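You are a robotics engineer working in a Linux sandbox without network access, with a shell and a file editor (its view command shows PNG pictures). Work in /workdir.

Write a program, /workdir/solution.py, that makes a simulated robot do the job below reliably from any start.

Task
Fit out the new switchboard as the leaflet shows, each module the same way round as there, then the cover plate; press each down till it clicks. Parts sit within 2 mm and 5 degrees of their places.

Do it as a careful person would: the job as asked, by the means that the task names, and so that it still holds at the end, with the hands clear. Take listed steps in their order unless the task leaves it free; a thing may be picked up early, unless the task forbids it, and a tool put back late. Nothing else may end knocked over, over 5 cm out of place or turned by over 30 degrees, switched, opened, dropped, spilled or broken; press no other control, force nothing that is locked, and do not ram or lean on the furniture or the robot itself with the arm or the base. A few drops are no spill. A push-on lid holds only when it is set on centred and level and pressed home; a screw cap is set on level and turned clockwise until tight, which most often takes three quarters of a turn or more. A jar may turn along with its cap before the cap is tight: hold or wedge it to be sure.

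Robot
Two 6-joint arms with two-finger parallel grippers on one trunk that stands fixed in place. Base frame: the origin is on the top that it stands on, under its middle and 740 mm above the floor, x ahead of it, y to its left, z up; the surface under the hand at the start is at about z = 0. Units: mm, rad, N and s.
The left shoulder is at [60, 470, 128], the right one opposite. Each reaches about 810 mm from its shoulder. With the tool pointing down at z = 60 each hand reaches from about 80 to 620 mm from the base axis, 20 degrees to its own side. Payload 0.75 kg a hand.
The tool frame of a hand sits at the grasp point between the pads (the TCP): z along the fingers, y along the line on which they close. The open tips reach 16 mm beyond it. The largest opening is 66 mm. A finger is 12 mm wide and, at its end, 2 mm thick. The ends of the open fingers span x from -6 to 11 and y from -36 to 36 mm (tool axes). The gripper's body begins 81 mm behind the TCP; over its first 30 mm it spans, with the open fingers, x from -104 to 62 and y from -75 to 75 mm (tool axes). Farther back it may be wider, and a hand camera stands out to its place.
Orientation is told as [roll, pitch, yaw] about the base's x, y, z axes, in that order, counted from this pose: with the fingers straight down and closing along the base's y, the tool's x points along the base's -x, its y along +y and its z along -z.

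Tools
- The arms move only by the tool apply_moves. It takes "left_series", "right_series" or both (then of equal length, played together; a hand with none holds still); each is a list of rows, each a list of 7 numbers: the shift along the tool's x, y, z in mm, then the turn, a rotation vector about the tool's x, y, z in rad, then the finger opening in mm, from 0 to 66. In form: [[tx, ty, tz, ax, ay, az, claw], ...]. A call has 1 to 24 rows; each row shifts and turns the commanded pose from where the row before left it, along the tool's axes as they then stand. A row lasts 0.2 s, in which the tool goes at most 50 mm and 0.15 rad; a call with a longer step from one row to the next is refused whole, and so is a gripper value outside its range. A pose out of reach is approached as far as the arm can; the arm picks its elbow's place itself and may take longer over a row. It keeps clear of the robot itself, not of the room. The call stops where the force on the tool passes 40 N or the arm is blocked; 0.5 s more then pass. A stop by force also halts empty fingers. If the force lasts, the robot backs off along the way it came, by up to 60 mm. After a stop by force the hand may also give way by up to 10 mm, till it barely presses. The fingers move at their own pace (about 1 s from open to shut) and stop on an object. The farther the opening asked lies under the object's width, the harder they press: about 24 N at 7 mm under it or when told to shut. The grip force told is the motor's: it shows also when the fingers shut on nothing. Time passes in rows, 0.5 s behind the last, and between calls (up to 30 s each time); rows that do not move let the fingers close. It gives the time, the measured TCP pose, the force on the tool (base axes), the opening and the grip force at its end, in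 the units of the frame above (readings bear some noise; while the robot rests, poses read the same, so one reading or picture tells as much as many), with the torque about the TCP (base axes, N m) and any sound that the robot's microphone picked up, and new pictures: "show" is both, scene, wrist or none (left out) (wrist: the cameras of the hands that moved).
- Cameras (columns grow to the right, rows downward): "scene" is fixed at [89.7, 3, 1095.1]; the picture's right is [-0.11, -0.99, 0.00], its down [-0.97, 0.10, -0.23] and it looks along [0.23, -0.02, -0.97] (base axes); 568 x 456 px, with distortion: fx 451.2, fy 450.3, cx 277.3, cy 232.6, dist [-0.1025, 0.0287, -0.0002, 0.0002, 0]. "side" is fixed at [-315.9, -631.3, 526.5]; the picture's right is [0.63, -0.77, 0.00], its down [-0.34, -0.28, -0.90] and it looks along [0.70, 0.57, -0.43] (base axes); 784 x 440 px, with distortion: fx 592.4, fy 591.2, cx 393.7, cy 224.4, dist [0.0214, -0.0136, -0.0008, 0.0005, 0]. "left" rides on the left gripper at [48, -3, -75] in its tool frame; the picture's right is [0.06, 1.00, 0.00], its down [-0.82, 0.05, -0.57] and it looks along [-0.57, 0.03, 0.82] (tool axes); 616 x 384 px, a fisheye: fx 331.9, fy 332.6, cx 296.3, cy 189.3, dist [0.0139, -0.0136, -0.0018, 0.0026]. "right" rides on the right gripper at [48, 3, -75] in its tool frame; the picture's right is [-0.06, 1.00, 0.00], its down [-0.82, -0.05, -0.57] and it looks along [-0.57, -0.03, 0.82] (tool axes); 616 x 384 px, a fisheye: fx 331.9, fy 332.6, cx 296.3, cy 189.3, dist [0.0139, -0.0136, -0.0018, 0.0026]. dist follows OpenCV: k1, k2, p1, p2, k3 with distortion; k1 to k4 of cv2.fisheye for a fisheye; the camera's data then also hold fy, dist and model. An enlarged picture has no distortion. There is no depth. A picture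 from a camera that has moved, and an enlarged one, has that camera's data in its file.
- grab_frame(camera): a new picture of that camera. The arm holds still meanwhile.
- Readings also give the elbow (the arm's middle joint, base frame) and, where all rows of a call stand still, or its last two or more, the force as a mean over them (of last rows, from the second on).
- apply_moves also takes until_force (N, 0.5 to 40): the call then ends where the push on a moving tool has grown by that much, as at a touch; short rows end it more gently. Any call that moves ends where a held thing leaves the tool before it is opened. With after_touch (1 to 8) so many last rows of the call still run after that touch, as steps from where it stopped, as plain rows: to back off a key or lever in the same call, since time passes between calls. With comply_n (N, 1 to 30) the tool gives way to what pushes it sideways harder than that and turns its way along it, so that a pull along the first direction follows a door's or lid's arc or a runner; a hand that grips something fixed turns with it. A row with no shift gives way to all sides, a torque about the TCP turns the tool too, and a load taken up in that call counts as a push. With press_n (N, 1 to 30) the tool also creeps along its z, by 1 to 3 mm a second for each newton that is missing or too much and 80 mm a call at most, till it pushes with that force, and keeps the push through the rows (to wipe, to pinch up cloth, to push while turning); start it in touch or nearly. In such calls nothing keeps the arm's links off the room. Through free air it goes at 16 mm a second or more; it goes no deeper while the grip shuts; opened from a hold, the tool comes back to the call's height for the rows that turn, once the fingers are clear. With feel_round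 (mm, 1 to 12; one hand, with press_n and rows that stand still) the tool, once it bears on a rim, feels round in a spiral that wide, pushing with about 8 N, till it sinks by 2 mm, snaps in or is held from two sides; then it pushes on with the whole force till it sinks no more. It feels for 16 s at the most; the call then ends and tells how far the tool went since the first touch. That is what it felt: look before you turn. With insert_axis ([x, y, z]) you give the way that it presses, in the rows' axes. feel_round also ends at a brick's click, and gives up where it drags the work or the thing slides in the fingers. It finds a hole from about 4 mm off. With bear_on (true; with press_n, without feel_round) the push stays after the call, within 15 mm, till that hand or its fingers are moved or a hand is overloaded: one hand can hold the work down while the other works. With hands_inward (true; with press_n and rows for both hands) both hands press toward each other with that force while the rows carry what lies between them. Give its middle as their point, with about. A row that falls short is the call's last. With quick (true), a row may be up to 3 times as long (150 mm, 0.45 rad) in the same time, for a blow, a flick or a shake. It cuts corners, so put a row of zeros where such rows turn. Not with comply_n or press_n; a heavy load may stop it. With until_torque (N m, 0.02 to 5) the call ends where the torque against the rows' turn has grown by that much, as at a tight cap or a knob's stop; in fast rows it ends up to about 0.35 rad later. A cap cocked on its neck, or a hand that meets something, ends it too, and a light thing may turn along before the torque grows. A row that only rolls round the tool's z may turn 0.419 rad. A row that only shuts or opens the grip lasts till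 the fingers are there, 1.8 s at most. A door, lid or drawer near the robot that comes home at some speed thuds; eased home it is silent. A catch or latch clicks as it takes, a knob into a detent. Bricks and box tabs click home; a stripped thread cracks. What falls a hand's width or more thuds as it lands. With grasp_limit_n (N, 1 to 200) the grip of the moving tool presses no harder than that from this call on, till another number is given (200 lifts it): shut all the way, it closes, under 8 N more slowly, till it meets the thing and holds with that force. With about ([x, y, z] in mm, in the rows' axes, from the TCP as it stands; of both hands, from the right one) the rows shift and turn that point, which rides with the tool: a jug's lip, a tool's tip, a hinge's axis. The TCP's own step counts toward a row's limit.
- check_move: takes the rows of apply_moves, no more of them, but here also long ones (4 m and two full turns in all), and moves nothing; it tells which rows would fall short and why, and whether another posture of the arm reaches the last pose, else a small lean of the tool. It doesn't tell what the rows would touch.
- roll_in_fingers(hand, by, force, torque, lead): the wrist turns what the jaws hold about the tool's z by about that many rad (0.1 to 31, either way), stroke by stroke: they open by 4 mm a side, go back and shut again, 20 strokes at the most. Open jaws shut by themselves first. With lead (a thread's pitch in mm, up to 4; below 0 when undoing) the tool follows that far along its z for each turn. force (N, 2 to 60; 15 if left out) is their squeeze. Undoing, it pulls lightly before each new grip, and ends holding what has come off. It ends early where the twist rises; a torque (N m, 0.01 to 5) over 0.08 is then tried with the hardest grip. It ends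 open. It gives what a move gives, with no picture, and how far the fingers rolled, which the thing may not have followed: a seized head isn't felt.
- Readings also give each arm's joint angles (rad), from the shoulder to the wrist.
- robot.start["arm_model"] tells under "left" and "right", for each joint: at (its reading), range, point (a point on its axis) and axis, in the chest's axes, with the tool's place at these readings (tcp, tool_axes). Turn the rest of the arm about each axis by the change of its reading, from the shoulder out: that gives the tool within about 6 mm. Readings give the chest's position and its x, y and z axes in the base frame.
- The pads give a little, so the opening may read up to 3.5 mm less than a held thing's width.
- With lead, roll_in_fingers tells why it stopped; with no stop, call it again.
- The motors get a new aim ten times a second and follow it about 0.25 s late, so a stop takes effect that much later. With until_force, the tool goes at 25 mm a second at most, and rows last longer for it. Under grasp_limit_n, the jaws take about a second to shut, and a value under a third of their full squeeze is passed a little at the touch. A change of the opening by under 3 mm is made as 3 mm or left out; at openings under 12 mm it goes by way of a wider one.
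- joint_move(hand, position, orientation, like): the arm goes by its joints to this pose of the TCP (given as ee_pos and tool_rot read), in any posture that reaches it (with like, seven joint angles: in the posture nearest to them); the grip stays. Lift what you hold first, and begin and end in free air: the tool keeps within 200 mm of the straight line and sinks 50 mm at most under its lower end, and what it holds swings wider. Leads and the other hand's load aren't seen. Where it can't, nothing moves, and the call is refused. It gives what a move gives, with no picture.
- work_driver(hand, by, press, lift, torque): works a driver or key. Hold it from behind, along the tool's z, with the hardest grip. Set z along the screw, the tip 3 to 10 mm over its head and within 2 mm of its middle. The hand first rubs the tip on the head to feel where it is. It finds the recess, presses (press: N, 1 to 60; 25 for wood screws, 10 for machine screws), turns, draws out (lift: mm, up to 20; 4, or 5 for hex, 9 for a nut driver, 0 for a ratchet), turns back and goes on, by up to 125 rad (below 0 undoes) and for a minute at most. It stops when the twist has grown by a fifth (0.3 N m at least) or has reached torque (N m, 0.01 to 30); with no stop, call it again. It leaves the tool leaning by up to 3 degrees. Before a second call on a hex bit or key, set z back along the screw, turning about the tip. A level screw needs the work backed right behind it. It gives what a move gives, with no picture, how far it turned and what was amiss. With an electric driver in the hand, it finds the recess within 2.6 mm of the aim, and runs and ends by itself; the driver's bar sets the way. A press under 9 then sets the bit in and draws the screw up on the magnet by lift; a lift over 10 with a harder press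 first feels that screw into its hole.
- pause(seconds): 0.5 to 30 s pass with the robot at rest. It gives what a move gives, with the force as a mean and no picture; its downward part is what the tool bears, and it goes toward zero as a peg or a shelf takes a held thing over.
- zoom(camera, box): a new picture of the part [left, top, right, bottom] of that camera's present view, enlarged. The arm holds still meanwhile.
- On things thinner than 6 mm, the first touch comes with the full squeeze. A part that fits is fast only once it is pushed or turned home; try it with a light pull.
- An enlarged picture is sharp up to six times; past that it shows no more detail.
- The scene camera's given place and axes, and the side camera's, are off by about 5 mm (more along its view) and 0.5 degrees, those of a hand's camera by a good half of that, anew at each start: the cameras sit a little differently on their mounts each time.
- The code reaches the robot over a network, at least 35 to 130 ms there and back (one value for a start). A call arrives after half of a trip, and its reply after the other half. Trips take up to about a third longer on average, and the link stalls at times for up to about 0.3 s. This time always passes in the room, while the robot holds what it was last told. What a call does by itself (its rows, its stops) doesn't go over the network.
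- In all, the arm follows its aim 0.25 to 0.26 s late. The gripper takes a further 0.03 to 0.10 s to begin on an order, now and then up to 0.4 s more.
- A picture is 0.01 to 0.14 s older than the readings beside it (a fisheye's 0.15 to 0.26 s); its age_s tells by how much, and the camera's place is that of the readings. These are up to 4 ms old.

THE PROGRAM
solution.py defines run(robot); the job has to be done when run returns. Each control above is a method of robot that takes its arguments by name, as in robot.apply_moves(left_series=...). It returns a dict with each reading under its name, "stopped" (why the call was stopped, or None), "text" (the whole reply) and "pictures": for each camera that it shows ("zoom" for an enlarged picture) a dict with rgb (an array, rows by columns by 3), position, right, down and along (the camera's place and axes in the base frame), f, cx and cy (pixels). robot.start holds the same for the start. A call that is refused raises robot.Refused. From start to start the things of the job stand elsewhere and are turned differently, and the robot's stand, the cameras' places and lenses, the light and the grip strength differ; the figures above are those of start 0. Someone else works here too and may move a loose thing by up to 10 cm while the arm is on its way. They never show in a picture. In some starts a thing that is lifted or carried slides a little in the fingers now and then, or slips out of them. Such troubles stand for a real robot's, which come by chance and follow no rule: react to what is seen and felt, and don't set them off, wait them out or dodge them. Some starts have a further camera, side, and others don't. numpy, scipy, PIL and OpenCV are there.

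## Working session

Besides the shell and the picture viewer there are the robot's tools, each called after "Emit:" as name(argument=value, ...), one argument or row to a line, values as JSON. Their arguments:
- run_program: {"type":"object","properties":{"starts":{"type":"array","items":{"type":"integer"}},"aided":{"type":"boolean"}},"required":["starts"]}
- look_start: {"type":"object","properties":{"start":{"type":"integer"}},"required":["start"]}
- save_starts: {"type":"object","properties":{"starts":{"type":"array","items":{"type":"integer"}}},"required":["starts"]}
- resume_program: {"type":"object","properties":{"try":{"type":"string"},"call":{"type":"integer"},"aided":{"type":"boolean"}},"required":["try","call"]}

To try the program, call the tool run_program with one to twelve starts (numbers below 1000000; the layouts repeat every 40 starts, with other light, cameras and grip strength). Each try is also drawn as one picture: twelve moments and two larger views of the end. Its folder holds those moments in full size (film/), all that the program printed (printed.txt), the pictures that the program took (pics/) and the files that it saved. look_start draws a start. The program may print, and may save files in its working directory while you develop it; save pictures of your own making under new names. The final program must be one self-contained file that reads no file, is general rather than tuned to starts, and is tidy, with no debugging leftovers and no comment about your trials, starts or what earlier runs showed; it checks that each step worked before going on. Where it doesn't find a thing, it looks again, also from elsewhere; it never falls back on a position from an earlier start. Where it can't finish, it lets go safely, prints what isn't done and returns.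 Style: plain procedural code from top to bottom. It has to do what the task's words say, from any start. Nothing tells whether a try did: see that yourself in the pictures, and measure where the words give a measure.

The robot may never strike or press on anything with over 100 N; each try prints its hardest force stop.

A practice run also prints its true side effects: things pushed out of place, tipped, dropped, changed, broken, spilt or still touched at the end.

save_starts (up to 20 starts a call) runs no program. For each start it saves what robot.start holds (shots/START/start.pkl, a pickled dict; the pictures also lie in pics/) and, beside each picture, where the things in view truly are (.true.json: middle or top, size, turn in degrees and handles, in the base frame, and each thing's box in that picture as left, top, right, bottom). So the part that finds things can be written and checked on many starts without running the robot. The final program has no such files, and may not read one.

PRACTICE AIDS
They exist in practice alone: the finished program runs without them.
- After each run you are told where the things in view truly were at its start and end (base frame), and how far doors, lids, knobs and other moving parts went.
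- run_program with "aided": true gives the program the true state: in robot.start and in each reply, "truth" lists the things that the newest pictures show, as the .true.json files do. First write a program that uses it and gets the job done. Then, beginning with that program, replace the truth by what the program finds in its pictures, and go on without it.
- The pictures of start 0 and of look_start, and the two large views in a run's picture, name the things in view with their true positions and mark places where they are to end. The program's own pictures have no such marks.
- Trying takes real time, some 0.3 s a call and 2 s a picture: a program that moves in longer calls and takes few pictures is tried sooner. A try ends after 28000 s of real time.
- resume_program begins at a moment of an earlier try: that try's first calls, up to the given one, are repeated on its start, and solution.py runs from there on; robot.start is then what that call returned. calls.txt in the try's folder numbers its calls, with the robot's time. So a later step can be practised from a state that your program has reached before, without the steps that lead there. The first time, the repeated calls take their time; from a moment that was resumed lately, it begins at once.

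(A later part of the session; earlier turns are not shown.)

```bash
cd /workdir && cat src/a_geom.py src/b_shapes.py
```

```text
import itertools
from types import SimpleNamespace

import cv2
import numpy as np
from scipy.optimize import least_squares
from scipy.spatial.transform import Rotation

# ---------------------------------------------------------------- geometry

UP = np.array([0.0, 0.0, 1.0])
DOWN_AXES = np.diag([-1.0, 1.0, -1.0])


def turn(vector):
    return cv2.Rodrigues(np.asarray(vector, float))[0]


def turn_vector(matrix):
    return Rotation.from_matrix(matrix).as_rotvec()


def frame(position=(0, 0, 0), axes=None):
    pose = np.eye(4)
    pose[:3, 3] = position
    if axes is not None:
        pose[:3, :3] = axes
    return pose


def flat(x, y, z, yaw=0.0):
    return frame((x, y, z), turn((0, 0, yaw)))


def nudge(six):
    return frame(six[:3], turn(six[3:]))


def inverse(pose):
    return frame(-pose[:3, :3].T @ pose[:3, 3], pose[:3, :3].T)


def apply(pose, points):
    return np.asarray(points, float) @ pose[:3, :3].T + pose[:3, 3]


def as_six(pose):
    return np.r_[pose[:3, 3], turn_vector(pose[:3, :3])]


def yaw_of(pose):
    return np.arctan2(pose[1, 0] - pose[0, 1], pose[0, 0] + pose[1, 1])


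def tilt_of(pose):
    return np.arccos(np.clip(pose[2, 2], -1, 1))


def wrap(angle):
    return (angle + np.pi) % (2 * np.pi) - np.pi


def shifted(pose, shift):
    return frame(pose[:3, 3] + shift, pose[:3, :3])


def norm(vector):
    return float(np.linalg.norm(vector))


def stated_camera(picture):
    u, _, v = np.linalg.svd(np.c_[picture["right"], picture["down"], picture["along"]])
    return frame(picture["position"], u @ v)


def project(picture, points):
    """Pixels of points that are given in the camera's frame."""
    x, y, z = points[..., 0], points[..., 1], points[..., 2]
    k = picture.get("dist")
    if picture.get("model") == "fisheye":
        radius = np.hypot(x, y) + 1e-9
        angle = np.minimum(np.arctan2(radius, z), 1.5)
        a2 = angle * angle
        scale = angle * (1 + a2 * (k[0] + a2 * (k[1] + a2 * (k[2] + a2 * k[3])))) / radius
        a, b = x * scale, y * scale
    else:
        a, b = x / np.maximum(z, 1e-3), y / np.maximum(z, 1e-3)
        if k is not None:
            r2 = np.minimum(a * a + b * b, 1.2)
            scale = 1 + r2 * (k[0] + r2 * (k[1] + r2 * k[4]))
            a, b = (a * scale + 2 * k[2] * a * b + k[3] * (r2 + 2 * a * a),
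                    b * scale + 2 * k[3] * a * b + k[2] * (r2 + 2 * b * b))
    return np.stack([picture["cx"] + picture["f"] * a,
                     picture["cy"] + picture.get("fy", picture["f"]) * b], -1)


# ---------------------------------------------------------------- the parts
# A shape holds points on its edges, solid blocks that hide what is behind them, and
# coloured spots. An edge with a tone is higher in that mix of red, green and blue on
# its inner side; an edge without one takes any contrast.

BOX_TOP = 47.0
TRAY_FLOOR = 4.0
BODY = 18.0
CAP = 10.0
PITCH = 23.5
ROW = 33.0
COVER_THICK = 8.0
WIDE = ("fan", "socket")
SYMMETRIC = ("pilot", "charger", "blank")

# The leaflet's steps: kind and middle of its slot, with the box's triangle toward +y.
LEAFLET = [("white", -2.5 * PITCH, ROW), ("white", -1.5 * PITCH, ROW),
           ("white", -0.5 * PITCH, ROW), ("white", 0.5 * PITCH, ROW), ("fan", 2 * PITCH, ROW),
           ("pilot", -2.5 * PITCH, -ROW), ("red", -1.5 * PITCH, -ROW), ("socket", 0.0, -ROW),
           ("charger", 1.5 * PITCH, -ROW), ("blank", 2.5 * PITCH, -ROW)]

ANY = (0.0, 0.0, 0.0)
DARKER = (-0.58, -0.58, -0.58)
LIGHTER = (0.58, 0.58, 0.58)
SLATE = (-0.5, 0.0, 1.3)


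def line(a, b, inward=UP, tone=ANY, weight=1.0, step=2.0):
    a, b = np.array(a, float), np.array(b, float)
    length = norm(b - a)
    trim = min(1.5, 0.25 * length)
    places = np.linspace(trim, length - trim, max(2, int(length / step)))
    along = (b - a) / length
    return [np.r_[a + along * s, along, inward, tone, weight] for s in places]


def outline(x0, x1, y0, y1, z, tone=ANY, weight=1.0, hole=False, step=2.0):
    corners = np.array([(x0, y0, z), (x1, y0, z), (x1, y1, z), (x0, y1, z)], float)
    inward = np.array([(0, 1, 0), (-1, 0, 0), (0, -1, 0), (1, 0, 0)]) * (-1 if hole else 1)
    return sum((line(corners[i], corners[(i + 1) % 4], inward[i], tone, weight, step)
                for i in range(4)), [])


def circle(x, y, z, radius, tone=ANY, weight=1.0):
    edges = []
    for angle in np.linspace(0, 2 * np.pi, max(8, int(3 * radius)), endpoint=False):
        out = np.array([np.cos(angle), np.sin(angle), 0])
        edges.append(np.r_[(x, y, z) + radius * out, np.cross(UP, out), -out, tone, weight])
    return edges


def uprights(half_x, half_y, z0, z1):
    return sum((line((x * half_x, y * half_y, z0), (x * half_x, y * half_y, z1), (-x, -y, 0))
                for x in (-1, 1) for y in (-1, 1)), [])


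def block(half_x, half_y, z0, z1, x=0.0, y=0.0):
    return [(x - half_x, y - half_y, z0), (x + half_x, y + half_y, z1)]


def spots(colour, xs, ys, z):
    return [(colour, x, y, z) for x in xs for y in ys]


def shape(edges, blocks=(), coloured=()):
    return {"edges": np.array(edges), "blocks": np.array(blocks, float).reshape(-1, 2, 3),
            "colours": [spot[0] for spot in coloured],
            "spots": np.array([spot[1:] for spot in coloured], float).reshape(-1, 3)}


def half_width(kind):
    return 23.25 if kind in WIDE else 11.5


def module_shape(kind):
    """Origin: middle of the cap's underside. The mark of a switch is toward -y."""
    w = half_width(kind)
    edges = (outline(-w, w, -22, 22, 8.9) + outline(-w, w, -22, 22, 0) + uprights(w, 22, 0, 8.9)
             + outline(1.7 - w, w - 1.7, -19, 19, -16.3) + uprights(w - 1.7, 19, -16.3, 0))
    blocks = [block(w, 22, 0, 8.9), block(w - 1.2, 20.8, 0, CAP), block(w - 1.7, 19, -16.3, 0)]
    rim = spots("white", (-4, 4), (-19.8, 19.8), CAP)
    if kind == "white":
        edges += outline(-6.6, 6.6, -15, -9.4, 11.3, DARKER, step=1.2)
        blocks.append(block(8.5, 9, CAP, 12.6, y=9))
        coloured = spots("black", (-4, 0, 4), (-12.2,), 11.3) + spots("white", (-4, 4), (-3, 4, 12), 12)
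    elif kind == "red":
        edges += outline(-6.6, 6.6, -15, -9.4, 11.3, (0, 0.7, 0.7), step=1.2)
        blocks.append(block(8.5, 9, CAP, 12.6, y=9))
        coloured = spots("white", (-4, 0, 4), (-12.2,), 11.3) + spots("red", (-4, 4), (-3, 4, 12), 12)
    elif kind == "pilot":
        edges += outline(-7.4, 7.4, -14, 14, 11.2, (0, 0, -1), 0.3)
        coloured = rim + spots("orange", (-3, 3), (-9, 0, 9), 12.4)
    elif kind == "charger":
        edges += outline(-6.6, 6.6, 6, 12, 10.3, (0, 0.5, 0.9), step=1.2)
        edges += outline(-6.6, 6.6, -12, -6, 10.3, (0, 0.5, 0.9), step=1.2)
        coloured = spots("blue", (-3, 3), (-9, 9), 10.3) + spots("black", (-4, 4), (-17, 0, 17), CAP)
    elif kind == "socket":
        holes = [(0, 11, 3.8), (-8.5, -0.7, 2.4), (8.5, -0.7, 2.4), (-9.5, -11.2, 3), (9.5, -11.2, 3)]
        edges += sum((circle(x, y, 10.15, radius, DARKER) for x, y, radius in holes), [])
        coloured = ([("black", x, y, CAP) for x, y, _ in holes] + spots("white", (-17, 17), (-17, 0, 17), CAP)
                    + spots("white", (-9.5, 9.5), (11,), CAP) + spots("white", (0,), (-11, 0), CAP))
    elif kind == "fan":
        edges += outline(-6.6, 6.6, -19.75, -15.25, 10.15, DARKER, step=1.2)
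        blocks += [block(13.7, 7, CAP, 21), block(7, 13.7, CAP, 21), block(11, 11, CAP, 21)]
        coloured = (spots("black", (-4, 0, 4), (-17.5,), CAP) + spots("white", (-18, 18), (-17, 17), CAP)
                    + spots("white", (0,), (18,), CAP) + spots("white", (-6, 6), (-6, 6), 21))
    else:
        coloured = spots("grey", (-4, 0, 4), (-12.2, 0, 12.2), CAP)
    return shape(edges, blocks, coloured)


MODULES = {kind: module_shape(kind) for kind, _, _ in LEAFLET}


def box_shape(filled=0):
    """Origin: middle of the top. The first `filled` slots hold their modules."""
    edges = outline(-112.5, 112.5, -73.5, 73.5, 0, (-0.7, 0, 0.7), step=3)
    corners = np.array([(-9, 55.5, 0.2), (9, 55.5, 0.2), (0, 70.2, 0.2)])
    for i in range(3):
        a, b = corners[i], corners[(i + 1) % 3]
        edges += line(a, b, np.cross(UP, b - a) / norm(b - a), (0.7, 0.7, 0))
    blocks = [block(112.5, 73.5, -BOX_TOP, 0)]
    coloured = (spots("yellow", (-3, 0, 3), (58, 60), 0) + spots("slate", (-95, -50, 50, 95), (-63, 0, 63), 0)
                + spots("slate", (0,), (-63, 0), 0) + spots("slate", (-90, 90), (-33, 33), 0))
    for step, (kind, x, y) in enumerate(LEAFLET):
        if step >= filled:
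            w = half_width(kind) - 1.3
            edges += outline(x - w, x + w, y - 19.5, y + 19.5, 0, SLATE, hole=True)
            continue
        part = MODULES[kind]
        top = part["edges"][part["edges"][:, 2] > 8]
        edges += list((top + np.r_[x, y, np.zeros(11)]) * np.r_[np.ones(12), 0.4])
        blocks += list(part["blocks"] + (x, y, 0))
    return shape(edges, blocks, coloured)


BOXES = [box_shape(filled) for filled in range(len(LEAFLET) + 1)]
WINDOW_X, WINDOW_NEAR, WINDOW_FAR = 70.85, 10.4, 55.6


def cover_shape():
    """Origin: middle of the underside. It is the same either way round."""
    edges = outline(-112.35, 112.35, -73.5, 73.5, COVER_THICK, LIGHTER, step=3)
    edges = [edge for edge in edges if abs(edge[0]) < 107 or abs(edge[1]) < 68]
    blocks = [block(112.5, WINDOW_NEAR, 0, COVER_THICK - 0.5)]
    for side in (-1, 1):
        y0, y1 = sorted((side * WINDOW_NEAR, side * WINDOW_FAR))
        edges += outline(-WINDOW_X, WINDOW_X, y0, y1, COVER_THICK, LIGHTER, hole=True, step=2.5)
        blocks.append(block(112.5, (73.5 - WINDOW_FAR) / 2, 0, COVER_THICK - 0.5, y=side * (73.5 + WINDOW_FAR) / 2))
        blocks.append(block((112.5 - WINDOW_X) / 2, 73.5, 0, COVER_THICK - 0.5, x=side * (112.5 + WINDOW_X) / 2))
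    coloured = (spots("cream", (-92, -45, 0, 45, 92), (-65, 0, 65), COVER_THICK)
                + spots("cream", (-92, 92), (-33, 33), COVER_THICK))
    return shape(edges, blocks, coloured)


COVER = cover_shape()

# A finger's outline in the tool's frame, with y counted from its pad.
TIP = np.array([2.9, 0.0, 16.6])
FINGER_EDGES = np.array([[(7.3, 0.0, 17.0), (-1.45, -0.2, 16.4)], [(-1.45, -0.2, 16.4), (-22.0, 5.5, -41.0)],
                         [(7.9, 3.1, 16.8), (15.8, 17.7, -20.5)]])
FINGER_OUTLINE = np.array([(-42, 11, -96), (-1.45, -0.2, 16.4), (7.3, 0, 17), (7.9, 3.1, 16.8), (14, 14.4, -12),
                           (25, 7, -35), (27, 45, -35), (35, 90, -60), (10, 60, -100)], float)


def finger_points(points, side, gap):
    return (points + (0, gap / 2, 0)) * (1, side, 1)


def fingers_shape(gap):
    edges = []
    for side in (-1, 1):
        for ends, step in zip(FINGER_EDGES, (0.8, 2.5, 2.0)):
            a, b = finger_points(ends, side, gap)
            edges += line(a, b, finger_points(np.array([0, 8.0, -10]), side, gap) - a, DARKER, step=step)
    return shape(edges)
```

```bash
cd /workdir && cat src/c_vision.py
```

```text
# ---------------------------------------------------------------- seeing
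# A view is a picture with "pose" (its camera in the base frame, as well as that is
# known), "pixels" (its colours as floats) and "free" (1 where no finger is in the way).

GLOW = 0.25


def make_view(picture, pose=None):
    view = dict(picture)
    view["pose"] = stated_camera(picture) if pose is None else pose
    view["pixels"] = picture["rgb"].astype(np.float32)
    view["free"] = np.ones(picture["rgb"].shape[:2], np.uint8)
    return view


def mask_fingers(view, mount, gap):
    steps = np.linspace(0, 1, 8)[None, :, None]
    ring = FINGER_OUTLINE[:, None] * (1 - steps) + np.roll(FINGER_OUTLINE, -1, 0)[:, None] * steps
    for side in (-1, 1):
        pixels = project(view, apply(inverse(mount), finger_points(ring.reshape(-1, 3), side, gap)))
        polygon = [np.clip(pixels, -5000, 5000).round().astype(np.int32)]
        cv2.fillPoly(view["free"], polygon, 0)
        cv2.polylines(view["free"], polygon, True, 0, int(view["f"] / 45))


def sample(image, pixels):
    pixels = pixels.astype(np.float32).reshape(len(pixels), -1, 2)
    return cv2.remap(image, pixels[..., 0], pixels[..., 1], cv2.INTER_LINEAR)


def hidden(points, eye, blocks, margin):
    """Which points lie behind one of the blocks, each grown by the margin."""
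    if not len(blocks) or not len(points):
        return np.zeros(len(points), bool)
    ray = (eye - points + 1e-9)[:, None]
    a = (blocks[None, :, 0] - margin - points[:, None]) / ray
    b = (blocks[None, :, 1] + margin - points[:, None]) / ray
    enter, leave = np.minimum(a, b).max(2), np.maximum(a, b).min(2)
    return ((leave > np.maximum(enter, 0)) & (enter < 1)).any(1)


def in_sight(view, part, pose, points, others=()):
    """Which of a part's points the view shows. Others: (shape, pose) that may be in front."""
    world = apply(pose, points)
    local = apply(inverse(view["pose"]), world)
    pixels = project(view, local)
    height, width = view["free"].shape
    seen = (local[:, 2] > 10) & (pixels > 3).all(1) & (pixels < (width - 4, height - 4)).all(1)
    seen[seen] = view["free"][pixels[seen, 1].astype(int), pixels[seen, 0].astype(int)] > 0
    eye = view["pose"][:3, 3]
    seen &= ~hidden(points, apply(inverse(pose), eye), part["blocks"], -0.12)
    for other, place in others:
        back = inverse(place)
        seen &= ~hidden(apply(back, world), apply(back, eye), other["blocks"], 1.2)
    return seen


def find_edges(view, part, pose, reach, others=()):
    """Looks up to `reach` pixels across each edge in sight for the picture's own edge. Also
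    tells to which side, and how strongly, the light bleeds over it."""
    edges = part["edges"][in_sight(view, part, pose, part["edges"][:, :3], others)]
    if not len(edges):
        return edges, np.zeros((0, 2)), np.zeros((0, 2)), np.zeros(0), np.zeros(0)
    to_camera = inverse(view["pose"]) @ pose
    pixels = project(view, apply(to_camera, edges[:, :3]))
    along = project(view, apply(to_camera, edges[:, :3] + 0.1 * edges[:, 3:6])) - pixels
    along /= np.linalg.norm(along, axis=1, keepdims=True) + 1e-9
    across = along[:, ::-1] * (1, -1)
    inner = project(view, apply(to_camera, edges[:, :3] + 0.01 * edges[:, 6:9])) - pixels
    across *= np.where((inner * across).sum(1) < 0, -1, 1)[:, None]
    offsets = np.arange(-reach - 1.5, reach + 1.51, 0.5)
    grid = pixels[:, None] + across[:, None] * offsets[None, :, None]
    profile = sum(sample(view["pixels"], grid + k * along[:, None]) for k in (-1.8, -0.6, 0.6, 1.8)) / 4
    slope = profile[:, 4:] - profile[:, :-4]
    offsets = offsets[2:-2]
    toned = edges[:, 9:12].any(1)[:, None]
    strength = np.where(toned, (slope * edges[:, None, 9:12]).sum(2), np.linalg.norm(slope, axis=2))
    strength *= sample(view["free"], grid[:, 2:-2]) > 0
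    middle = strength[:, 1:-1]
    peak = (middle >= strength[:, :-2]) & (middle > strength[:, 2:]) & (middle > 0)
    merit = peak * np.sqrt(np.abs(middle)) * np.exp(-0.5 * (offsets[1:-1] / reach) ** 2)
    index, rows = merit.argmax(1) + 1, np.arange(len(edges))
    before, best, after = (strength[rows, index + k] for k in (-1, 0, 1))
    offset = offsets[index] + 0.25 * (before - after) / np.minimum(before - 2 * best + after, -1e-6)
    floor = 2.5 + 0.025 * profile.mean((1, 2))
    trust = np.clip((best / floor - 1) / 1.5, 0, 1) * (merit.max(1) > 0)
    outer, inner = (profile[rows, np.clip(index + k, 0, profile.shape[1] - 1)] for k in (-3, 7))
    bright, step = np.maximum(outer, inner), (outer - inner).mean(1)
    bleed = step / (bright.mean(1) + 5) + 2 * np.clip(step / 40, -1, 1) * np.clip((bright - 240) / 12, 0, 1).mean(1)
    return edges, pixels + across * np.where(trust > 0, offset, 0)[:, None], across, trust, bleed


def fit(view, part, guess, spread, reaches=(8, 4, 2.5, 2), others=(), start=None):
    """Fits a part's edges to the view. Spread: how far (mm and rad, in the part's axes) it
    may be from the guess. Gives the pose, how many edge points were matched, and which share
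    that is of those in sight, of all, and of the toned ones in sight."""
    pose = guess if start is None else start
    prior, glow = np.diag(1 / np.square([*spread, 0.1])), GLOW
    for reach in reaches:
        edges, targets, across, trust, bleed = find_edges(view, part, pose, reach, others)
        points, scale = edges[:, :3], 0.25 * reach
        for _ in range(4):
            to_camera = inverse(view["pose"]) @ pose
            pixels = project(view, apply(to_camera, points))
            error = ((targets - pixels) * across).sum(1) - glow * bleed
            pull = np.stack([((project(view, apply(to_camera, points + 0.01 * axis)) - pixels)
                              * across).sum(1) / 0.01 for axis in np.eye(3)], 1)
            jacobian = np.c_[pull, np.cross(points, pull), bleed]
            weight = trust * edges[:, 12] / (1 + (error / scale) ** 2) ** 2 / (2 * scale) ** 2
            slope = jacobian.T @ (weight * error) - prior @ np.r_[as_six(inverse(guess) @ pose), glow - GLOW]
            change = np.linalg.solve(prior + jacobian.T @ (jacobian * weight[:, None]), slope)
            pose, glow = pose @ nudge(change[:6]), glow + change[6]
    matched, toned = trust * (np.abs(error) < 1.0), edges[:, 9:12].any(1)
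    wanted = max(toned.sum(), 0.5 * part["edges"][:, 9:12].any(1).sum())
    return {"pose": pose, "count": matched.sum(), "share": matched.sum() / max(len(edges), 1),
            "seen": matched.sum() / len(part["edges"]), "marks": matched[toned].sum() / wanted if wanted else 1.0}


def colour_likeness(pixels, colour):
    """From 0 to 1: how much each pixel looks like the named colour, in light or shade."""
    red, green, blue = (pixels[..., k] + 4.0 for k in range(3))
    warm, lime, light = np.log(red / blue), np.log(green * green / (red * blue)) / 2, green

    def within(value, low, high, soft):
        return np.clip(np.minimum(value - low, high - value) / soft + 1, 0, 1)

    warm_range, lime_range, light_range = COLOURS[colour]
    return (within(warm, *warm_range, 0.12) * within(lime, *lime_range, 0.08)
            * within(np.log(light), *np.log(light_range), 0.3))


# Ranges of log(red / blue), of green's excess over both, and of green itself.
COLOURS = {"white": ((-0.15, 0.16), (-0.05, 0.07), (115, 270)),
           "grey": ((-0.28, 0.05), (-0.05, 0.05), (70, 185)),
           "black": ((-0.3, 0.25), (-0.08, 0.1), (4, 100)),
           "slate": ((-0.38, 0.05), (-0.05, 0.09), (28, 125)),
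           "cream": ((0.06, 0.3), (0.03, 0.16), (115, 270)),
           "red": ((0.9, 4), (-2, -0.3), (4, 100)),
           "orange": ((1.0, 4), (0.05, 2), (55, 200)),
           "yellow": ((0.6, 4), (0.25, 2), (65, 270)),
           "blue": ((-2.5, -0.6), (0.0, 0.7), (75, 200))}


def colour_match(view, part, pose, others=()):
    """How well the poorer spots in sight show their colour, for the worst of the part's colours."""
    values = {}
    seen = in_sight(view, part, pose, part["spots"] + (0, 0, 0.8), others)
    pixels = sample(view["pixels"], project(view, apply(inverse(view["pose"]) @ pose, part["spots"])))[:, 0]
    for colour, pixel, visible in zip(part["colours"], pixels, seen):
        if visible:
            values.setdefault(colour, []).append(colour_likeness(pixel, colour))
    return min((float(np.mean(sorted(each)[:1 + len(each) // 3])) for each in values.values()), default=0.0)


def top_view(view, pose, half, cell):
    """The view laid onto the plane z = 0 of the pose, and where that is covered."""
    x, y = np.meshgrid(np.arange(-half[0], half[0] + 0.1, cell), np.arange(-half[1], half[1] + 0.1, cell))
    local = apply(inverse(view["pose"]) @ pose, np.stack([x, y, 0 * x], -1))
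    pixels = project(view, local)
    blur = 0.4 * cell * view["f"] / norm(view["pose"][:3, 3] - pose[:3, 3])
    image = cv2.GaussianBlur(view["pixels"], (0, 0), blur) if blur > 0.5 else view["pixels"]
    covered = (sample(view["free"].astype(np.float32), pixels) > 0.99) & (local[..., 2] > 10)
    return sample(image, pixels), cv2.erode(covered.astype(np.uint8), np.ones((3, 3), np.uint8))


def search(view, part, guess, level, span, yaws, cell, count=3):
    """Slides and turns the part's top, which is `level` above its origin, over the view:
    up to `span` (mm) along the guess's x and y and by each of the yaws. Gives the best poses."""
    edges = part["edges"][np.abs(part["edges"][:, 2] - level) < 2]
    size = int(np.ceil(np.linalg.norm(edges[:, :2], axis=1).max() / cell)) + 2
    cells = np.ceil(np.array(span) / cell) + size
    image, covered = top_view(view, guess @ frame((0, 0, level)), cells * cell, cell)
    gx, gy = (cv2.Sobel(np.sqrt(image), cv2.CV_32F, *order) for order in ((1, 0), (0, 1)))
    xx, yy, xy = (gx * gx).sum(2), (gy * gy).sum(2), (gx * gy).sum(2)
    maps = [value / (xx + yy + 12) * covered for value in (xx - yy, 2 * xy)]
    colours = sorted(set(part["colours"]))
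    maps += [(colour_likeness(image, colour) - 0.3) * covered for colour in colours]
    shape_2d = [cv2.getOptimalDFTSize(n) for n in image.shape[:2]]
    spectra = [np.fft.rfft2(cv2.GaussianBlur(m.astype(np.float32), (0, 0), 0.8), shape_2d) for m in maps]
    rows, columns = image.shape[0] - 2 * size, image.shape[1] - 2 * size
    best, best_yaw = np.full((rows, columns), -9.0), np.zeros((rows, columns))
    for yaw in yaws:
        axes = turn((0, 0, yaw))[:2, :2]
        angle = 2 * (np.arctan2(edges[:, 4], edges[:, 3]) + np.pi / 2 + yaw)
        marks = [(edges[:, :2], np.cos(angle) / len(edges)), (edges[:, :2], np.sin(angle) / len(edges))]
        for colour in colours:
            points = part["spots"][[name == colour for name in part["colours"]], :2]
            marks.append((points, 0.5 / len(points) / len(colours)))
        total = 0
        for spectrum, (points, values) in zip(spectra, marks):
            template = np.zeros((2 * size + 1, 2 * size + 1), np.float32)
            index = np.round(points @ axes.T / cell).astype(int) + size
            np.add.at(template, (index[:, 1], index[:, 0]), values)
            total = total + spectrum * np.conj(np.fft.rfft2(template, shape_2d))
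        score = np.fft.irfft2(total, shape_2d)[:rows, :columns]
        best_yaw[score > best] = yaw
        best = np.maximum(best, score)
    poses = []
    for _ in range(count):
        row, column = np.unravel_index(best.argmax(), best.shape)
        x, y = (np.array([column, row]) + size - cells) * cell
        poses.append(guess @ flat(x, y, 0, best_yaw[row, column]))
        cv2.circle(best, (int(column), int(row)), 4, -9.0, -1)
    return poses


ALL_ROUND = np.radians(np.arange(0, 360, 6))
LOOSE = [10, 10, 12, 0.08, 0.08, 0.15]


def find(view, part, guess, level, span, yaws, count=3, others=(), spread=LOOSE):
    """The likeliest poses of a part near the guess, each fitted and rated, the best first."""
    size = np.abs(part["edges"][:, :2]).max()
    results = []
    for pose in search(view, part, guess, level, span, yaws, 1.4 if size < 50 else 2.5, count):
        pixel = norm(pose[:3, 3] - view["pose"][:3, 3]) / view["f"]
        reach = np.clip(0.07 * size / pixel, 4, 14)
        result = fit(view, part, pose, spread, (reach, reach / 2, 2.5, 2), others)
        result["colour"] = colour_match(view, part, result["pose"], others)
        results.append(result)
    return sorted(results, key=lambda result: -result["share"] - result["colour"])
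```

```bash
cd /workdir && cat src/d_motion.py
```

```text
# ---------------------------------------------------------------- moving
# An arm keeps its last readings ("joints", "gap", "force"), how far its joints truly are
# from their readings ("error"), the tool's "pose" that follows from both, the angles it
# was last told ("aim"), and by how much those lead the joints through "sag" and friction.

JOINTS = [0, 1, 3, 4, 5, 6]
FRICTION = np.array([2.0, 8.0, 3.0, 0.5, 1.0, 2.0]) * 1e-3
WRIST = np.array([0.0, 0.0, -200.0])
MOST_STRETCH = 605.0
MOST_WAIST = 1.332
MOST_ROLL = 3.03
OPEN = 66.0


def make_arm(robot, name):
    start, model = robot.start, robot.start["arm_model"][name]
    chest = frame(start["chest position"], np.array(start["chest axes"]).T)
    axes = np.array(model["axis"])[JOINTS] @ chest[:3, :3].T
    tool = frame(model["tcp"], Rotation.from_matrix(np.array(model["tool_axes"]).T).as_matrix())
    arm = SimpleNamespace(robot=robot, name=name, side=1 if name == "left" else -1, claw=OPEN,
                          axes=axes / np.linalg.norm(axes, axis=1, keepdims=True),
                          points=apply(chest, np.array(model["point"])[JOINTS]),
                          at=np.array(model["at"])[JOINTS], home=chest @ tool,
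                          error=np.zeros(6), sag=np.zeros(6), lead=np.zeros(6),
                          clicked=False, box=None, origin=None, load=None, other=None, overviews=[], emptied=[])
    note(arm, start)
    arm.aim = arm.joints
    arm.mount = inverse(arm.pose) @ stated_camera(start["pictures"][name])
    return arm


def note(arm, reply):
    axes = Rotation.from_euler("xyz", reply[arm.name + "_tool_rot"]).as_matrix() @ DOWN_AXES
    arm.joints = solve(arm, frame(reply[arm.name + "_ee_pos"], axes),
                       np.array(reply[arm.name + "_joint angles"])[JOINTS])
    arm.pose = forward(arm, arm.joints + arm.error)[0]
    arm.gap, arm.squeeze = reply[arm.name + "_finger_gap"], reply[arm.name + "_gripper_force"]
    arm.force = reply[arm.name + "_wrist_force"][2]
    arm.clicked |= any(row.startswith("heard") and ("snap" in row or "click" in row)
                       for row in reply["text"].splitlines())


def forward(arm, joints):
    """The tool's pose at these joint angles, and how it changes with each of them."""
    pose, axes, points = np.eye(4), [], []
    for axis, point, angle in zip(arm.axes, arm.points, joints - arm.at):
        axes.append(pose[:3, :3] @ axis)
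        points.append(apply(pose, point))
        rotation = turn(axis * angle)
        pose = pose @ frame(point - rotation @ point, rotation)
    pose = pose @ arm.home
    return pose, np.r_[np.cross(axes, pose[:3, 3] - points).T, np.transpose(axes)]


def solve(arm, goal, joints):
    """The joint angles near the given ones that bring the tool to the goal."""
    joints = joints.copy()
    for _ in range(40):
        pose, jacobian = forward(arm, joints)
        miss = np.r_[goal[:3, 3] - pose[:3, 3], turn_vector(goal[:3, :3] @ pose[:3, :3].T)]
        if norm(miss[:3]) < 0.01 and norm(miss[3:]) < 1e-4:
            break
        step = np.linalg.lstsq(jacobian, miss, rcond=None)[0]
        joints += step * min(1, 0.4 / np.abs(step).max())
        joints[2] = max(joints[2], 0.1)
    joints[5] = wrap(joints[5])
    return joints


def wrist_of(arm, pose):
    """The wrist's distance from the shoulder, its bearing toward the middle and its height."""
    x, y, z = apply(pose, WRIST) - arm.points[1]
    return norm((x, y, z)), np.arctan2(-arm.side * y, x), z


def within_reach(arm, goal):
    stretch, bearing, z = wrist_of(arm, goal)
    radius = np.sqrt(min(stretch, MOST_STRETCH) ** 2 - z * z)
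    bearing = min(bearing, MOST_WAIST)
    wrist = arm.points[1] + (radius * np.cos(bearing), -arm.side * radius * np.sin(bearing), z)
    return shifted(goal, wrist - apply(goal, WRIST))


def waypoints(arm, joints, stride):
    """Poses that take the wrist straight from the aim to these angles, rolling the way it can."""
    a, b = (forward(arm, angles)[0] @ frame(WRIST) for angles in (arm.aim, joints))
    roll = (joints - arm.aim)[[0, 5]] @ np.sign(arm.axes[[0, 5], 2])
    swing = turn_vector(b[:3, :3] @ a[:3, :3].T @ turn(-roll * UP))
    way = norm(b[:3, 3] - a[:3, 3]) + norm(WRIST) * (norm(swing) + 0.5 * abs(roll))
    count = int(np.ceil(max(way / stride, (abs(roll) + norm(swing)) / 0.14, 1)))
    return [frame(a[:3, 3] + t * (b[:3, 3] - a[:3, 3]), turn(t * swing) @ turn(t * roll * UP) @ a[:3, :3])
            @ frame(-WRIST) for t in np.arange(count + 1) / count]


def play(arm, rows):
    """Sends the rows. False if the robot cut them short."""
    for first in range(0, len(rows), 24):
        series = [[*map(float, row), float(arm.claw)] for row in rows[first:first + 24]]
        reply = arm.robot.apply_moves(**{arm.name + "_series": series})
        note(arm, reply)
        if reply["stopped"] or "out of reach" in reply["text"]:
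            arm.aim, arm.sag, arm.lead = arm.joints, np.zeros(6), np.zeros(6)
            return False
    return True


def drive(arm, aim, stride=45.0):
    aim = np.r_[min(aim[0], MOST_WAIST), aim[1:5], np.clip(aim[5], -MOST_ROLL, MOST_ROLL)]
    poses = waypoints(arm, aim, stride)
    arm.aim = aim
    return play(arm, [as_six(inverse(a) @ b) for a, b in zip(poses, poses[1:])])


def move(arm, goal, stride=45.0):
    """Moves the tool through free air, allowing for the joints' sag and friction."""
    joints = solve(arm, within_reach(arm, goal), arm.joints + arm.error) - arm.error
    arm.sag = arm.aim - arm.joints - arm.lead * FRICTION
    arm.lead = np.clip(arm.lead + (joints - arm.joints) / 1.5e-3, -1, 1)
    return drive(arm, joints + arm.sag + arm.lead * FRICTION, stride)


def push(arm, depth):
    """Sets the aim lower, which makes the soft arm press harder on what it touches."""
    return drive(arm, solve(arm, shifted(forward(arm, arm.aim)[0], -depth * UP), arm.aim), 6.0)


def ease(arm):
    """Takes the load off a tool that has met something, and leaves it where it is."""
    arm.lead = np.zeros(6)
    return drive(arm, arm.joints + arm.sag, 15.0)


def rise(arm, height):
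    if arm.pose[2, 3] < height - 8:
        move(arm, shifted(arm.pose, (height - arm.pose[2, 3]) * UP), 30.0)


def set_claw(arm, claw):
    arm.claw = claw
    play(arm, [np.zeros(6)])


def pointing_down(x, y, z, yaw=0.0):
    return flat(x, y, z, yaw) @ frame(axes=DOWN_AXES)


def park(arm):
    rise(arm, 130)
    goal = pointing_down(240, arm.side * 440, 200)
    return any(move(arm, goal) for _ in range(3))


def look(arm):
    note(arm, arm.robot.pause(seconds=0.5))
    view = make_view(arm.robot.grab_frame(camera=arm.name)["pictures"][arm.name], arm.pose @ arm.mount)
    mask_fingers(view, arm.mount, arm.gap)
    return view
```

```bash
cd /workdir && cat src/e_finding.py src/f_handling.py
```

```text
# ---------------------------------------------------------------- finding things

NEAR_YAWS = np.radians(np.arange(-12, 13, 3))
STEADY = [6, 6, 6, 0.04, 0.04, 0.08]
# Places of the tool for an overview (x, y toward the arm's own side, yaw) and the x they show.
VANTAGES = [(x, y, yaw, shown) for y in (30, 130, 235, 345, 450)
            for x, yaw, shown in ((200, 0.0, 330), (320, -2.8, 190))]


def convincing(result, share=0.7, colour=0.35):
    return result["share"] > share and result["colour"] > colour and result["seen"] > 0.15


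def calibrate_camera(arm, picture):
    """Finds where the hand's camera truly sits from where it sees the fingers."""
    view, guess = make_view(picture, np.eye(4)), inverse(arm.mount)
    best = max((fit(view, fingers_shape(arm.gap), guess, [4] * 3 + [0.005] * 3, (12, 5, 2.5, 2),
                    start=guess @ frame((x, y, 0))) for x, y in itertools.product((-4, 0, 4), repeat=2)),
               key=lambda result: result["share"])
    if best["share"] > 0.7:
        arm.mount = inverse(best["pose"])
    return best["share"] > 0.7


def overviews(arm, near, count):
    """Yields batches of new views of the table, first of the point `near`, then of the rest."""
    places = sorted(VANTAGES, key=lambda place: np.hypot(place[3] - near[0], arm.side * place[1] - near[1]))
    for first in range(0, len(places), count):
        views = []
        for x, y, yaw, _ in places[first:first + count]:
            rise(arm, 130)
            move(arm, pointing_down(x, arm.side * y, 190, arm.side * yaw))
            views.append(look(arm))
        yield views


def scan(view, part, height, level, yaws, count, others=(), spread=LOOSE):
    """Searches the whole of an overview for a part that stands at about this height."""
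    ahead = view["pose"][:2, 2] / norm(view["pose"][:2, 2])
    x, y = view["pose"][:2, 3] + 170 * ahead
    return find(view, part, flat(x, y, height), level, (220, 220), yaws, count, others, spread)


def seek_box(arm, filled, near):
    for views in overviews(arm, near, 1):
        best = scan(views[0], BOXES[filled], BOX_TOP, 0, ALL_ROUND, 5, carried(arm))[0]
        if convincing(best, 0.75):
            arm.box = best["pose"]
            return True
    return False


def sight_box(arm, view, filled, others=()):
    """Updates the box's pose from a close view, searching around if it is not where it was."""
    part = BOXES[filled]
    result = fit(view, part, arm.box, STEADY, others=others)
    if result["share"] < 0.75 or norm(result["pose"][:3, 3] - arm.box[:3, 3]) > 8:
        found = find(view, part, arm.box, 0, (120, 120), np.radians(np.arange(-30, 31, 3)), 5, others)
        result = max([result] + found, key=lambda each: each["count"] * each["share"])
    if result["share"] < 0.65 or result["count"] < 120:
        return False
    arm.box = result["pose"]
    return True


def calibrate_joints(arm):
    """Finds the joints' errors from views of the box, which stands level at a known height."""
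    sights = []
    for yaw in (-0.2, -1.8):
        way = np.array([np.cos(yaw), arm.side * np.sin(yaw)])
        x, y = arm.box[:2, 3] - 35 * way
        move(arm, pointing_down(x, y, 170, arm.side * yaw))
        best = find(look(arm), BOXES[0], arm.box, 0, (50, 50), NEAR_YAWS)[0]
        if not convincing(best, 0.75):
            return False
        sights.append((arm.joints, inverse(arm.pose) @ best["pose"]))

    def misfit(unknowns):
        back = inverse(flat(*unknowns[6:8], BOX_TOP, unknowns[8]))
        misses = [as_six(back @ forward(arm, joints + unknowns[:6])[0] @ seen) * (1, 1, 1, 150, 150, 150)
                  for joints, seen in sights]
        return np.r_[np.ravel(misses), unknowns[:6] * (100, 40, 30, 14, 14, 11)]

    answer = least_squares(misfit, np.r_[np.zeros(6), arm.box[:2, 3], yaw_of(arm.box)], x_scale="jac")
    if np.abs(answer.fun).max() > 3:
        return False
    arm.error, arm.box = answer.x[:6], flat(*answer.x[6:8], BOX_TOP, answer.x[8])
    arm.pose, arm.origin = forward(arm, arm.joints + arm.error)[0], arm.box
    return True


def get_ready(arm):
    """Calibrates the arm's camera and joints, and finds the box."""
    if not calibrate_camera(arm, arm.robot.start["pictures"][arm.name]):
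        if not any(calibrate_camera(arm, views[0]) for views in overviews(arm, (190, arm.side * 130), 1)):
            return False
    return any(seek_box(arm, 0, (300, 0)) and calibrate_joints(arm) for _ in range(3))


def carried(arm):
    return [(arm.load.part, arm.pose @ arm.load.pose)] if arm.load else []


def sight_load(arm, view, others=()):
    """Updates where the held part sits in the fingers; it may have slid or swung."""
    load = arm.load
    results = []
    for slides in ([(0, 0, 0), (0, -2.2, 0), (0, 2.2, 0)],
                   itertools.product((-8, -4, 0, 4, 8), (-6, -3, 0), (-0.3, -0.15, 0, 0.15, 0.3))):
        results += [fit(view, load.part, arm.pose @ load.pose @ frame((x, 0, z), turn((0, swing, 0))),
                        [4, 2, 4, 0.02, 0.08, 0.02], (6, 3, 2, 2), others) for x, z, swing in slides]
        best = max(results, key=lambda result: result["count"] * result["share"])
        if best["share"] > 0.8:
            break
    if best["share"] > 0.6:
        load.pose = inverse(arm.pose) @ best["pose"]
    return best["share"] > 0.6


# ---------------------------------------------------------------- handling
# A grip is the tool's pose over the point of a part where the fingertips are to be. The
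# fingers close along the part's y, and the tool may lean about that line to reach farther.

GRIPS = [frame(8.5 * abs(np.sin(lean)) * UP, turn(flip * UP) @ turn((0, lean, 0)) @ DOWN_AXES) @ frame(-TIP)
         for lean in (0, 0.13, -0.13, 0.26, -0.26, 0.38, -0.38) for flip in (0, np.pi)]
HAND_CORNERS = np.array([(-104, -40, -100), (-104, 40, -100), (62, -75, -100), (62, 75, -100)], float)
CARRY = 128.0


def lifted(pose, height):
    return pose @ frame((0, 0, height))


def strain(arm, pose, grip):
    """How awkward it is to hold a part at this pose and a little above; 50 or more is too much."""
    tool = lifted(pose, 28) @ grip
    stretch, bearing, _ = wrist_of(arm, tool)
    roll = wrap(bearing + arm.side * yaw_of(tool @ frame(axes=DOWN_AXES)))
    corners = apply(tool, HAND_CORNERS)
    from_foot = norm((apply(tool, 0.6 * WRIST) - arm.points[1])[:2])
    return (max(0, (stretch - 560) / 20) ** 2 + 3 * max(0, stretch - 596)
            + max(0, (bearing - 1.24) / 0.05) ** 2 + 1500 * max(0, bearing - 1.315)
            + max(0, (185 - from_foot) / 15) ** 2 + 4 * max(0, 160 - from_foot)
            + 500 * max(0, abs(roll) - 2.8) + 10 * (1 + grip[2, 2]) + 0.3 * grip[2, 0]
            + max(0, corners[:, 0].max() - 500) / 30 + max(0, np.abs(corners[:, 1]).max() - 545) / 10
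            + max(0, 120 - np.linalg.norm(corners[:, :2], axis=1).min()) / 10)


def best_grip(arm, source, target):
    return min(((strain(arm, source, grip) + strain(arm, target, grip), grip) for grip in GRIPS),
               key=lambda entry: entry[0])


def grasp(arm, part, pose, grip, tips, width, others=()):
    """Takes a part by its width, with the fingertips `tips` above its origin, and lifts it."""
    arm.claw = width + 16
    for height, near, tries in ((22, 2.5, 4), (tips + 1.5, 0, 1), (tips, 1.3, 3)):
        for _ in range(tries):
            goal = lifted(pose, height) @ grip
            if height == tips and norm((goal - arm.pose)[:2, 3]) < 3 and abs((goal - arm.pose)[2, 3]) < near:
                break
            free = move(arm, goal, 20.0 if height > 20 else 7.0)
            result = fit(look(arm), part, pose, STEADY, others=others)
            if not free or result["share"] < 0.6 or result["marks"] < 0.35 or arm.pose[2, 3] > goal[2, 3] + 9:
                ease(arm)
                return False
            pose = result["pose"]
            if norm((lifted(pose, height) @ grip - arm.pose)[:2, 3]) < near:
                break
    held = inverse(arm.pose) @ pose
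    held[1, 3] = 0
    set_claw(arm, 0)
    if abs(arm.gap - width + 1.2) > 2.8:
        set_claw(arm, width + 16)
        return False
    arm.load = SimpleNamespace(part=part, pose=held, width=width, source=pose)
    rise(arm, CARRY)
    return holding(arm)


def holding(arm):
    if arm.load and (arm.gap < arm.load.width - 4.5 or arm.squeeze < 4):
        arm.load = None
    return arm.load is not None


def release(arm, room):
    ease(arm)
    set_claw(arm, arm.load.width + room)
    arm.load = None


def put_back(arm):
    """Sets the held part down where it was taken."""
    rise(arm, CARRY)
    for height, stride in ((CARRY - 20 - arm.load.source[2, 3], 45.0), (20, 15.0), (6, 7.0), (-2, 4.0)):
        move(arm, lifted(arm.load.source, height) @ inverse(arm.load.pose), stride)
    release(arm, 16)
    rise(arm, CARRY)


def offset_from(arm, target):
    """The held part's pose as seen from its target on the box."""
    return inverse(arm.box @ target) @ arm.pose @ arm.load.pose


def hold_over(arm, target, height, stride=45.0):
    offset = offset_from(arm, target)
    if height - 2.5 < offset[2, 3] < height:
        height = offset[2, 3]
    return move(arm, lifted(arm.box @ target, height) @ inverse(arm.load.pose), stride)


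def observe(arm, filled):
    """Sees the held part and the box in one picture."""
    view = look(arm)
    return (holding(arm) and sight_load(arm, view, [(BOXES[filled], arm.box)])
            and sight_box(arm, view, filled, carried(arm)))


def line_up(arm, filled, target, corners, stages):
    """Brings the held part down over its target by stages of (height, allowed miss)."""
    for height, allowed in stages:
        for attempt in range(8):
            hold_over(arm, target, height, 45.0 if allowed > 3 else 7.0)
            if not observe(arm, filled):
                return False
            offset = offset_from(arm, target)
            miss = np.abs(apply(offset, corners) - corners)[:, :2].max()
            if miss < allowed + 0.1 * attempt and offset[2, 3] < height + 2.5 + allowed:
                break
        else:
            return False
    return True


def press(arm, depth, most):
    """Goes down by the depth and then presses harder and harder, up to `most` N, till it clicks."""
    free = move(arm, shifted(arm.pose, -depth * UP), 6.0)
    for _ in range(14):
        if arm.clicked or not free or arm.force > most:
            break
        free = push(arm, 3.5)
    ease(arm)
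    return arm.clicked
```

```bash
cd /workdir && cat src/g_job.py
```

```text
# ---------------------------------------------------------------- the job

LEDGES = [flat(x, y, BODY) for x in (-95, 95) for y in (-45, 0, 45)]
TILTED = [10, 10, 12, 0.12, 0.12, 0.15]
WINDOW_CORNERS = np.array([(x, y, 0) for x in (-WINDOW_X, WINDOW_X) for y in (-WINDOW_FAR, WINDOW_FAR)])


def slot_of(step):
    return flat(*LEAFLET[step][1:], 0)


def body_corners(kind):
    w = half_width(kind) - 1.7
    return np.array([(x, y, -BODY) for x in (-w, w) for y in (-19, 19)])


def in_slot(arm, pose, filled):
    x, y, z = (inverse(arm.box) @ pose)[:3, 3]
    return any(np.hypot(x - sx, y - sy) < 12 and z < 12 for _, sx, sy in LEAFLET[:filled])


def box_for(taker, arm):
    """Where the taker has the box, going by where the arm last saw it."""
    box = taker.origin @ inverse(arm.origin) @ arm.box
    return flat(*box[:2, 3], BOX_TOP, yaw_of(box))


def hand_to(taker, arm):
    """Gives the taker its turn at the box."""
    if taker is not arm:
        park(arm)
        taker.box = box_for(taker, arm)
    return taker


def module_yaws(kind, heading):
    """A module that looks the same either way round is taken to face as the others do."""
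    return heading + np.radians(np.arange(-90, 90, 10) if kind in SYMMETRIC else np.arange(0, 360, 10))


def likely_modules(arm, step, heading, near):
    """Yields places where the step's module may stand, from the overviews at hand and new ones."""
    kind = LEAFLET[step][0]
    for views in itertools.chain([arm.overviews], overviews(arm, near, 2)):
        if views is not arm.overviews:
            arm.overviews, arm.emptied = views, []
        found = [result for view in views
                 for result in scan(view, MODULES[kind], BODY + 3, CAP, module_yaws(kind, heading), 7,
                                    [(BOXES[step], arm.box)], [5, 5, 4, 0.04, 0.04, 0.15])]
        tried = list(arm.emptied)
        for result in sorted(found, key=lambda result: -result["share"] - result["colour"] - result["marks"]):
            place = result["pose"][:2, 3]
            if (convincing(result, 0.65, -1) and result["share"] + result["colour"] > 1.0
                    and all(norm(place - other) > 20 for other in tried) and len(tried) < len(arm.emptied) + 3):
                tried.append(place)
                yield flat(*place, result["pose"][2, 3], yaw_of(result["pose"]))


def plan(arm, source, slot):
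    """The grip for a module. If no grip reaches its slot, also the ledge of the box on which
    it is to be set down, and the arm that takes it from there."""
    cost, grip = best_grip(arm, source, arm.box @ slot)
    options = [(cost, grip, None, arm)]
    for ledge in LEDGES:
        cost, grip = best_grip(arm, source, arm.box @ ledge)
        for taker in (arm, arm.other):
            box = box_for(taker, arm)
            options.append((cost + best_grip(taker, box @ ledge, box @ slot)[0] + 5, grip, ledge, taker))
    return min(options, key=lambda option: option[0])[1:]


def confirm_module(arm, step, guess):
    """Looks at a module from close above, from other sides if glare or shade leave a doubt.
    Gives its pose if it is of the step's kind."""
    kind, grip = LEAFLET[step][0], plan(arm, guess, slot_of(step))[0]
    arm.claw = 60
    rise(arm, CARRY)
    above = lifted(guess, max(55, CARRY - 25 - guess[2, 3]))
    for back, swing in ((10, 0), (30, 1.2), (30, -1.2)):
        move(arm, above @ flat(0, 0, 0, swing) @ grip @ frame((back, 0, 0)))
        found = find(look(arm), MODULES[kind], guess @ flat(0, 0, 0, -yaw_of(guess)), CAP, (70, 70),
                     module_yaws(kind, yaw_of(guess)), 5, [(BOXES[step], arm.box)], STEADY)
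        found = [result for result in found if convincing(result, 0.6, -1) and not in_slot(arm, result["pose"], step)]
        poses = [result["pose"] for result in found if convincing(result, 0.75, 0.4) and result["marks"] > 0.6]
        if poses or not found:
            break
    return min(poses, key=lambda pose: norm(pose[:3, 3] - guess[:3, 3]), default=None)


def locate_module(arm, step, hints, heading):
    """Gives the arm that has found the step's module, and the module's pose or None."""
    for _ in range(2):
        near = hints[0][:2, 3] if hints else (330, arm.side * 290)
        for guess in itertools.chain(hints, likely_modules(arm, step, heading, near)):
            pose = confirm_module(arm, step, guess)
            if pose is not None:
                return arm, pose
        arm, hints = hand_to(arm.other, arm), []
    return arm, None


def bring(arm, filled, target, corners, stages):
    """Lines the held part up over its target, looking for the box anew if it has gone."""
    for _ in range(3):
        if line_up(arm, filled, target, corners, stages):
            return True
        rise(arm, CARRY)
        if not holding(arm) or not seek_box(arm, filled, arm.box[:2, 3]):
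            break
    return False


def insert_module(arm, step):
    """Lowers the held module into its slot, presses it and lets go."""
    slot, stages = slot_of(step), [(52, 12), (33, 1.6), (22, 0.8)]
    if not bring(arm, step, slot, body_corners(LEAFLET[step][0]), stages):
        return False
    for _ in range(6):
        hold_over(arm, slot, 10, 5.0)
        if not holding(arm):
            return False
        if offset_from(arm, slot)[2, 3] < 14.5:
            press(arm, offset_from(arm, slot)[2, 3] + 3, 22)
            release(arm, 10)
            return True
        ease(arm)
        if not line_up(arm, step, slot, body_corners(LEAFLET[step][0]), stages[-1:]):
            break
    return False


def set_on_ledge(arm, step, ledge):
    if not bring(arm, step, ledge, body_corners(LEAFLET[step][0]), [(34, 12), (15, 2.5), (5, 2)]):
        return False
    hold_over(arm, ledge, -3, 4.0)
    release(arm, 16)
    return True


def seat_height(arm, step):
    """How far the step's module stands above its seat, or None if it is not seen in its slot."""
    rise(arm, 105)
    view = look(arm)
    if not sight_box(arm, view, step + 1):
        return None
    slot = arm.box @ slot_of(step)
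    result = max((fit(view, MODULES[LEAFLET[step][0]], lifted(slot, z), [1, 1, 4, 0.05, 0.05, 0.03],
                      (5, 3, 2, 2), [(BOXES[step], arm.box)]) for z in (0, 3, 6, 10)),
                 key=lambda result: result["share"])
    return (inverse(slot) @ result["pose"])[2, 3] if result["share"] > 0.5 else None


def press_top(arm, filled, spot, others=()):
    """Presses on a spot, given as a pose on the box, with the shut fingers."""
    grip = best_grip(arm, arm.box @ spot, arm.box @ spot)[1]
    rise(arm, 115)
    arm.claw = 0
    for height in (40, 18, 6):
        move(arm, lifted(arm.box @ spot, height) @ grip, height)
        if height > 6 and not sight_box(arm, look(arm), filled, others):
            return False
    return press(arm, 10, 33)


def seat_module(arm, step):
    """Checks that the module in the step's slot has clicked home, and presses it if it has not."""
    top = MODULES[LEAFLET[step][0]]["blocks"][:, 1, 2].max()
    for _ in range(3):
        height = seat_height(arm, step)
        if height is None or (arm.clicked and height < 2):
            break
        press_top(arm, step + 1, lifted(slot_of(step), top + height))
    return height is not None and arm.clicked and height < 2


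def fit_module(arm, step, headings):
    """Fetches the step's module and fits it. Gives the arm at work, and whether it is done."""
    kind, hints = LEAFLET[step][0], []
    for _ in range(8):
        heading = np.angle(np.exp(1j * np.array(list(headings.values()))).sum())
        arm, pose = locate_module(arm, step, hints, heading)
        if pose is None:
            break
        headings.setdefault(step, yaw_of(pose))
        grip, ledge, taker = plan(arm, pose, slot_of(step))
        hints, arm.clicked = [flat(*pose[:3, 3], yaw_of(pose))], False
        if not grasp(arm, MODULES[kind], pose, grip, 2.8, 44, [(BOXES[step], arm.box)]):
            continue
        arm.emptied.append(pose[:2, 3])
        if ledge is not None:
            if set_on_ledge(arm, step, ledge):
                arm = hand_to(taker, arm)
                hints = [arm.box @ ledge]
        elif insert_module(arm, step):
            return arm, seat_module(arm, step)
        if holding(arm):
            put_back(arm)
    return arm, False


def locate_cover(arm):
    """Gives the cover's pose and the grip for it, or None."""
    for views in overviews(arm, (300, arm.side * 340), 1):
        best = scan(views[0], COVER, 15, COVER_THICK, ALL_ROUND[:30], 5, (), TILTED)[0]
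        if not convincing(best, 0.5, 0.2):
            continue
        poses = [best["pose"] @ flat(0, 0, 0, angle) for angle in (0, np.pi)]
        _, grip, pose = min(((*best_grip(arm, pose, arm.box), pose) for pose in poses), key=lambda option: option[0])
        move(arm, lifted(pose, 100) @ grip)
        best = find(look(arm), COVER, pose, COVER_THICK, (40, 40), NEAR_YAWS, 3, (), TILTED)[0]
        if convincing(best, 0.7):
            return best["pose"], grip
    return None


def lay_cover(arm):
    """Lowers the held cover over the modules' caps, as far as the fingers allow, and lets go."""
    filled, seat, stages = len(LEAFLET), np.eye(4), [(55, 12), (28, 2.5), (14, 0.8)]
    sight_load(arm, look(arm))
    for axes in (arm.pose, arm.box @ inverse(arm.load.pose)):
        move(arm, frame((270, arm.side * 210, CARRY), axes[:3, :3]))
    if not holding(arm) or not bring(arm, filled, seat, WINDOW_CORNERS, stages):
        return False
    for _ in range(6):
        hold_over(arm, seat, 5, 4.0)
        if not observe(arm, filled):
            break
        if apply(offset_from(arm, seat), WINDOW_CORNERS)[:, 2].max() < 9.3:
            release(arm, 7)
            return True
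        ease(arm)
        if not line_up(arm, filled, seat, WINDOW_CORNERS, stages[-1:]):
            break
    return False


def cover_height(arm):
    """How far the cover's highest corner is above its seat, or None if it is not on the box."""
    rise(arm, 110)
    arm.claw = OPEN
    move(arm, shifted(arm.pose, 15 * UP))
    view = look(arm)
    sight_box(arm, view, len(LEAFLET), [(COVER, lifted(arm.box, 2))])
    result = max((fit(view, COVER, lifted(arm.box, z), STEADY, others=[(BOXES[-1], arm.box)]) for z in (0, 4, 8)),
                 key=lambda result: result["share"])
    return apply(inverse(arm.box) @ result["pose"], WINDOW_CORNERS)[:, 2].max() if result["share"] > 0.6 else None


def fit_cover(arm):
    for _ in range(4):
        found = locate_cover(arm)
        if found is None:
            break
        if grasp(arm, COVER, *found, 3.7, 21) and lay_cover(arm):
            height = cover_height(arm)
            grip = best_grip(arm, arm.box, arm.box)[1]
            arm.claw = 0
            for z in (45, 17):
                move(arm, lifted(arm.box, z) @ grip, z - 5)
            press(arm, 12, 33)
            cover_height(arm)
            return arm.clicked
        if holding(arm):
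            put_back(arm)
    return False


def run(robot):
    left, right = make_arm(robot, "left"), make_arm(robot, "right")
    left.other, right.other = right, left
    park(left)
    for arm in (right, left):
        if not get_ready(arm):
            print("not done: the box was not found")
            return
        if arm is right:
            park(arm)
    headings = {}
    for step in range(len(LEAFLET)):
        arm, done = fit_module(hand_to(left, arm), step, headings)
        if not done:
            print("not done: step", step)
            break
    else:
        print("cover", fit_cover(hand_to(right, arm)))
    park(left)
    park(right)
```

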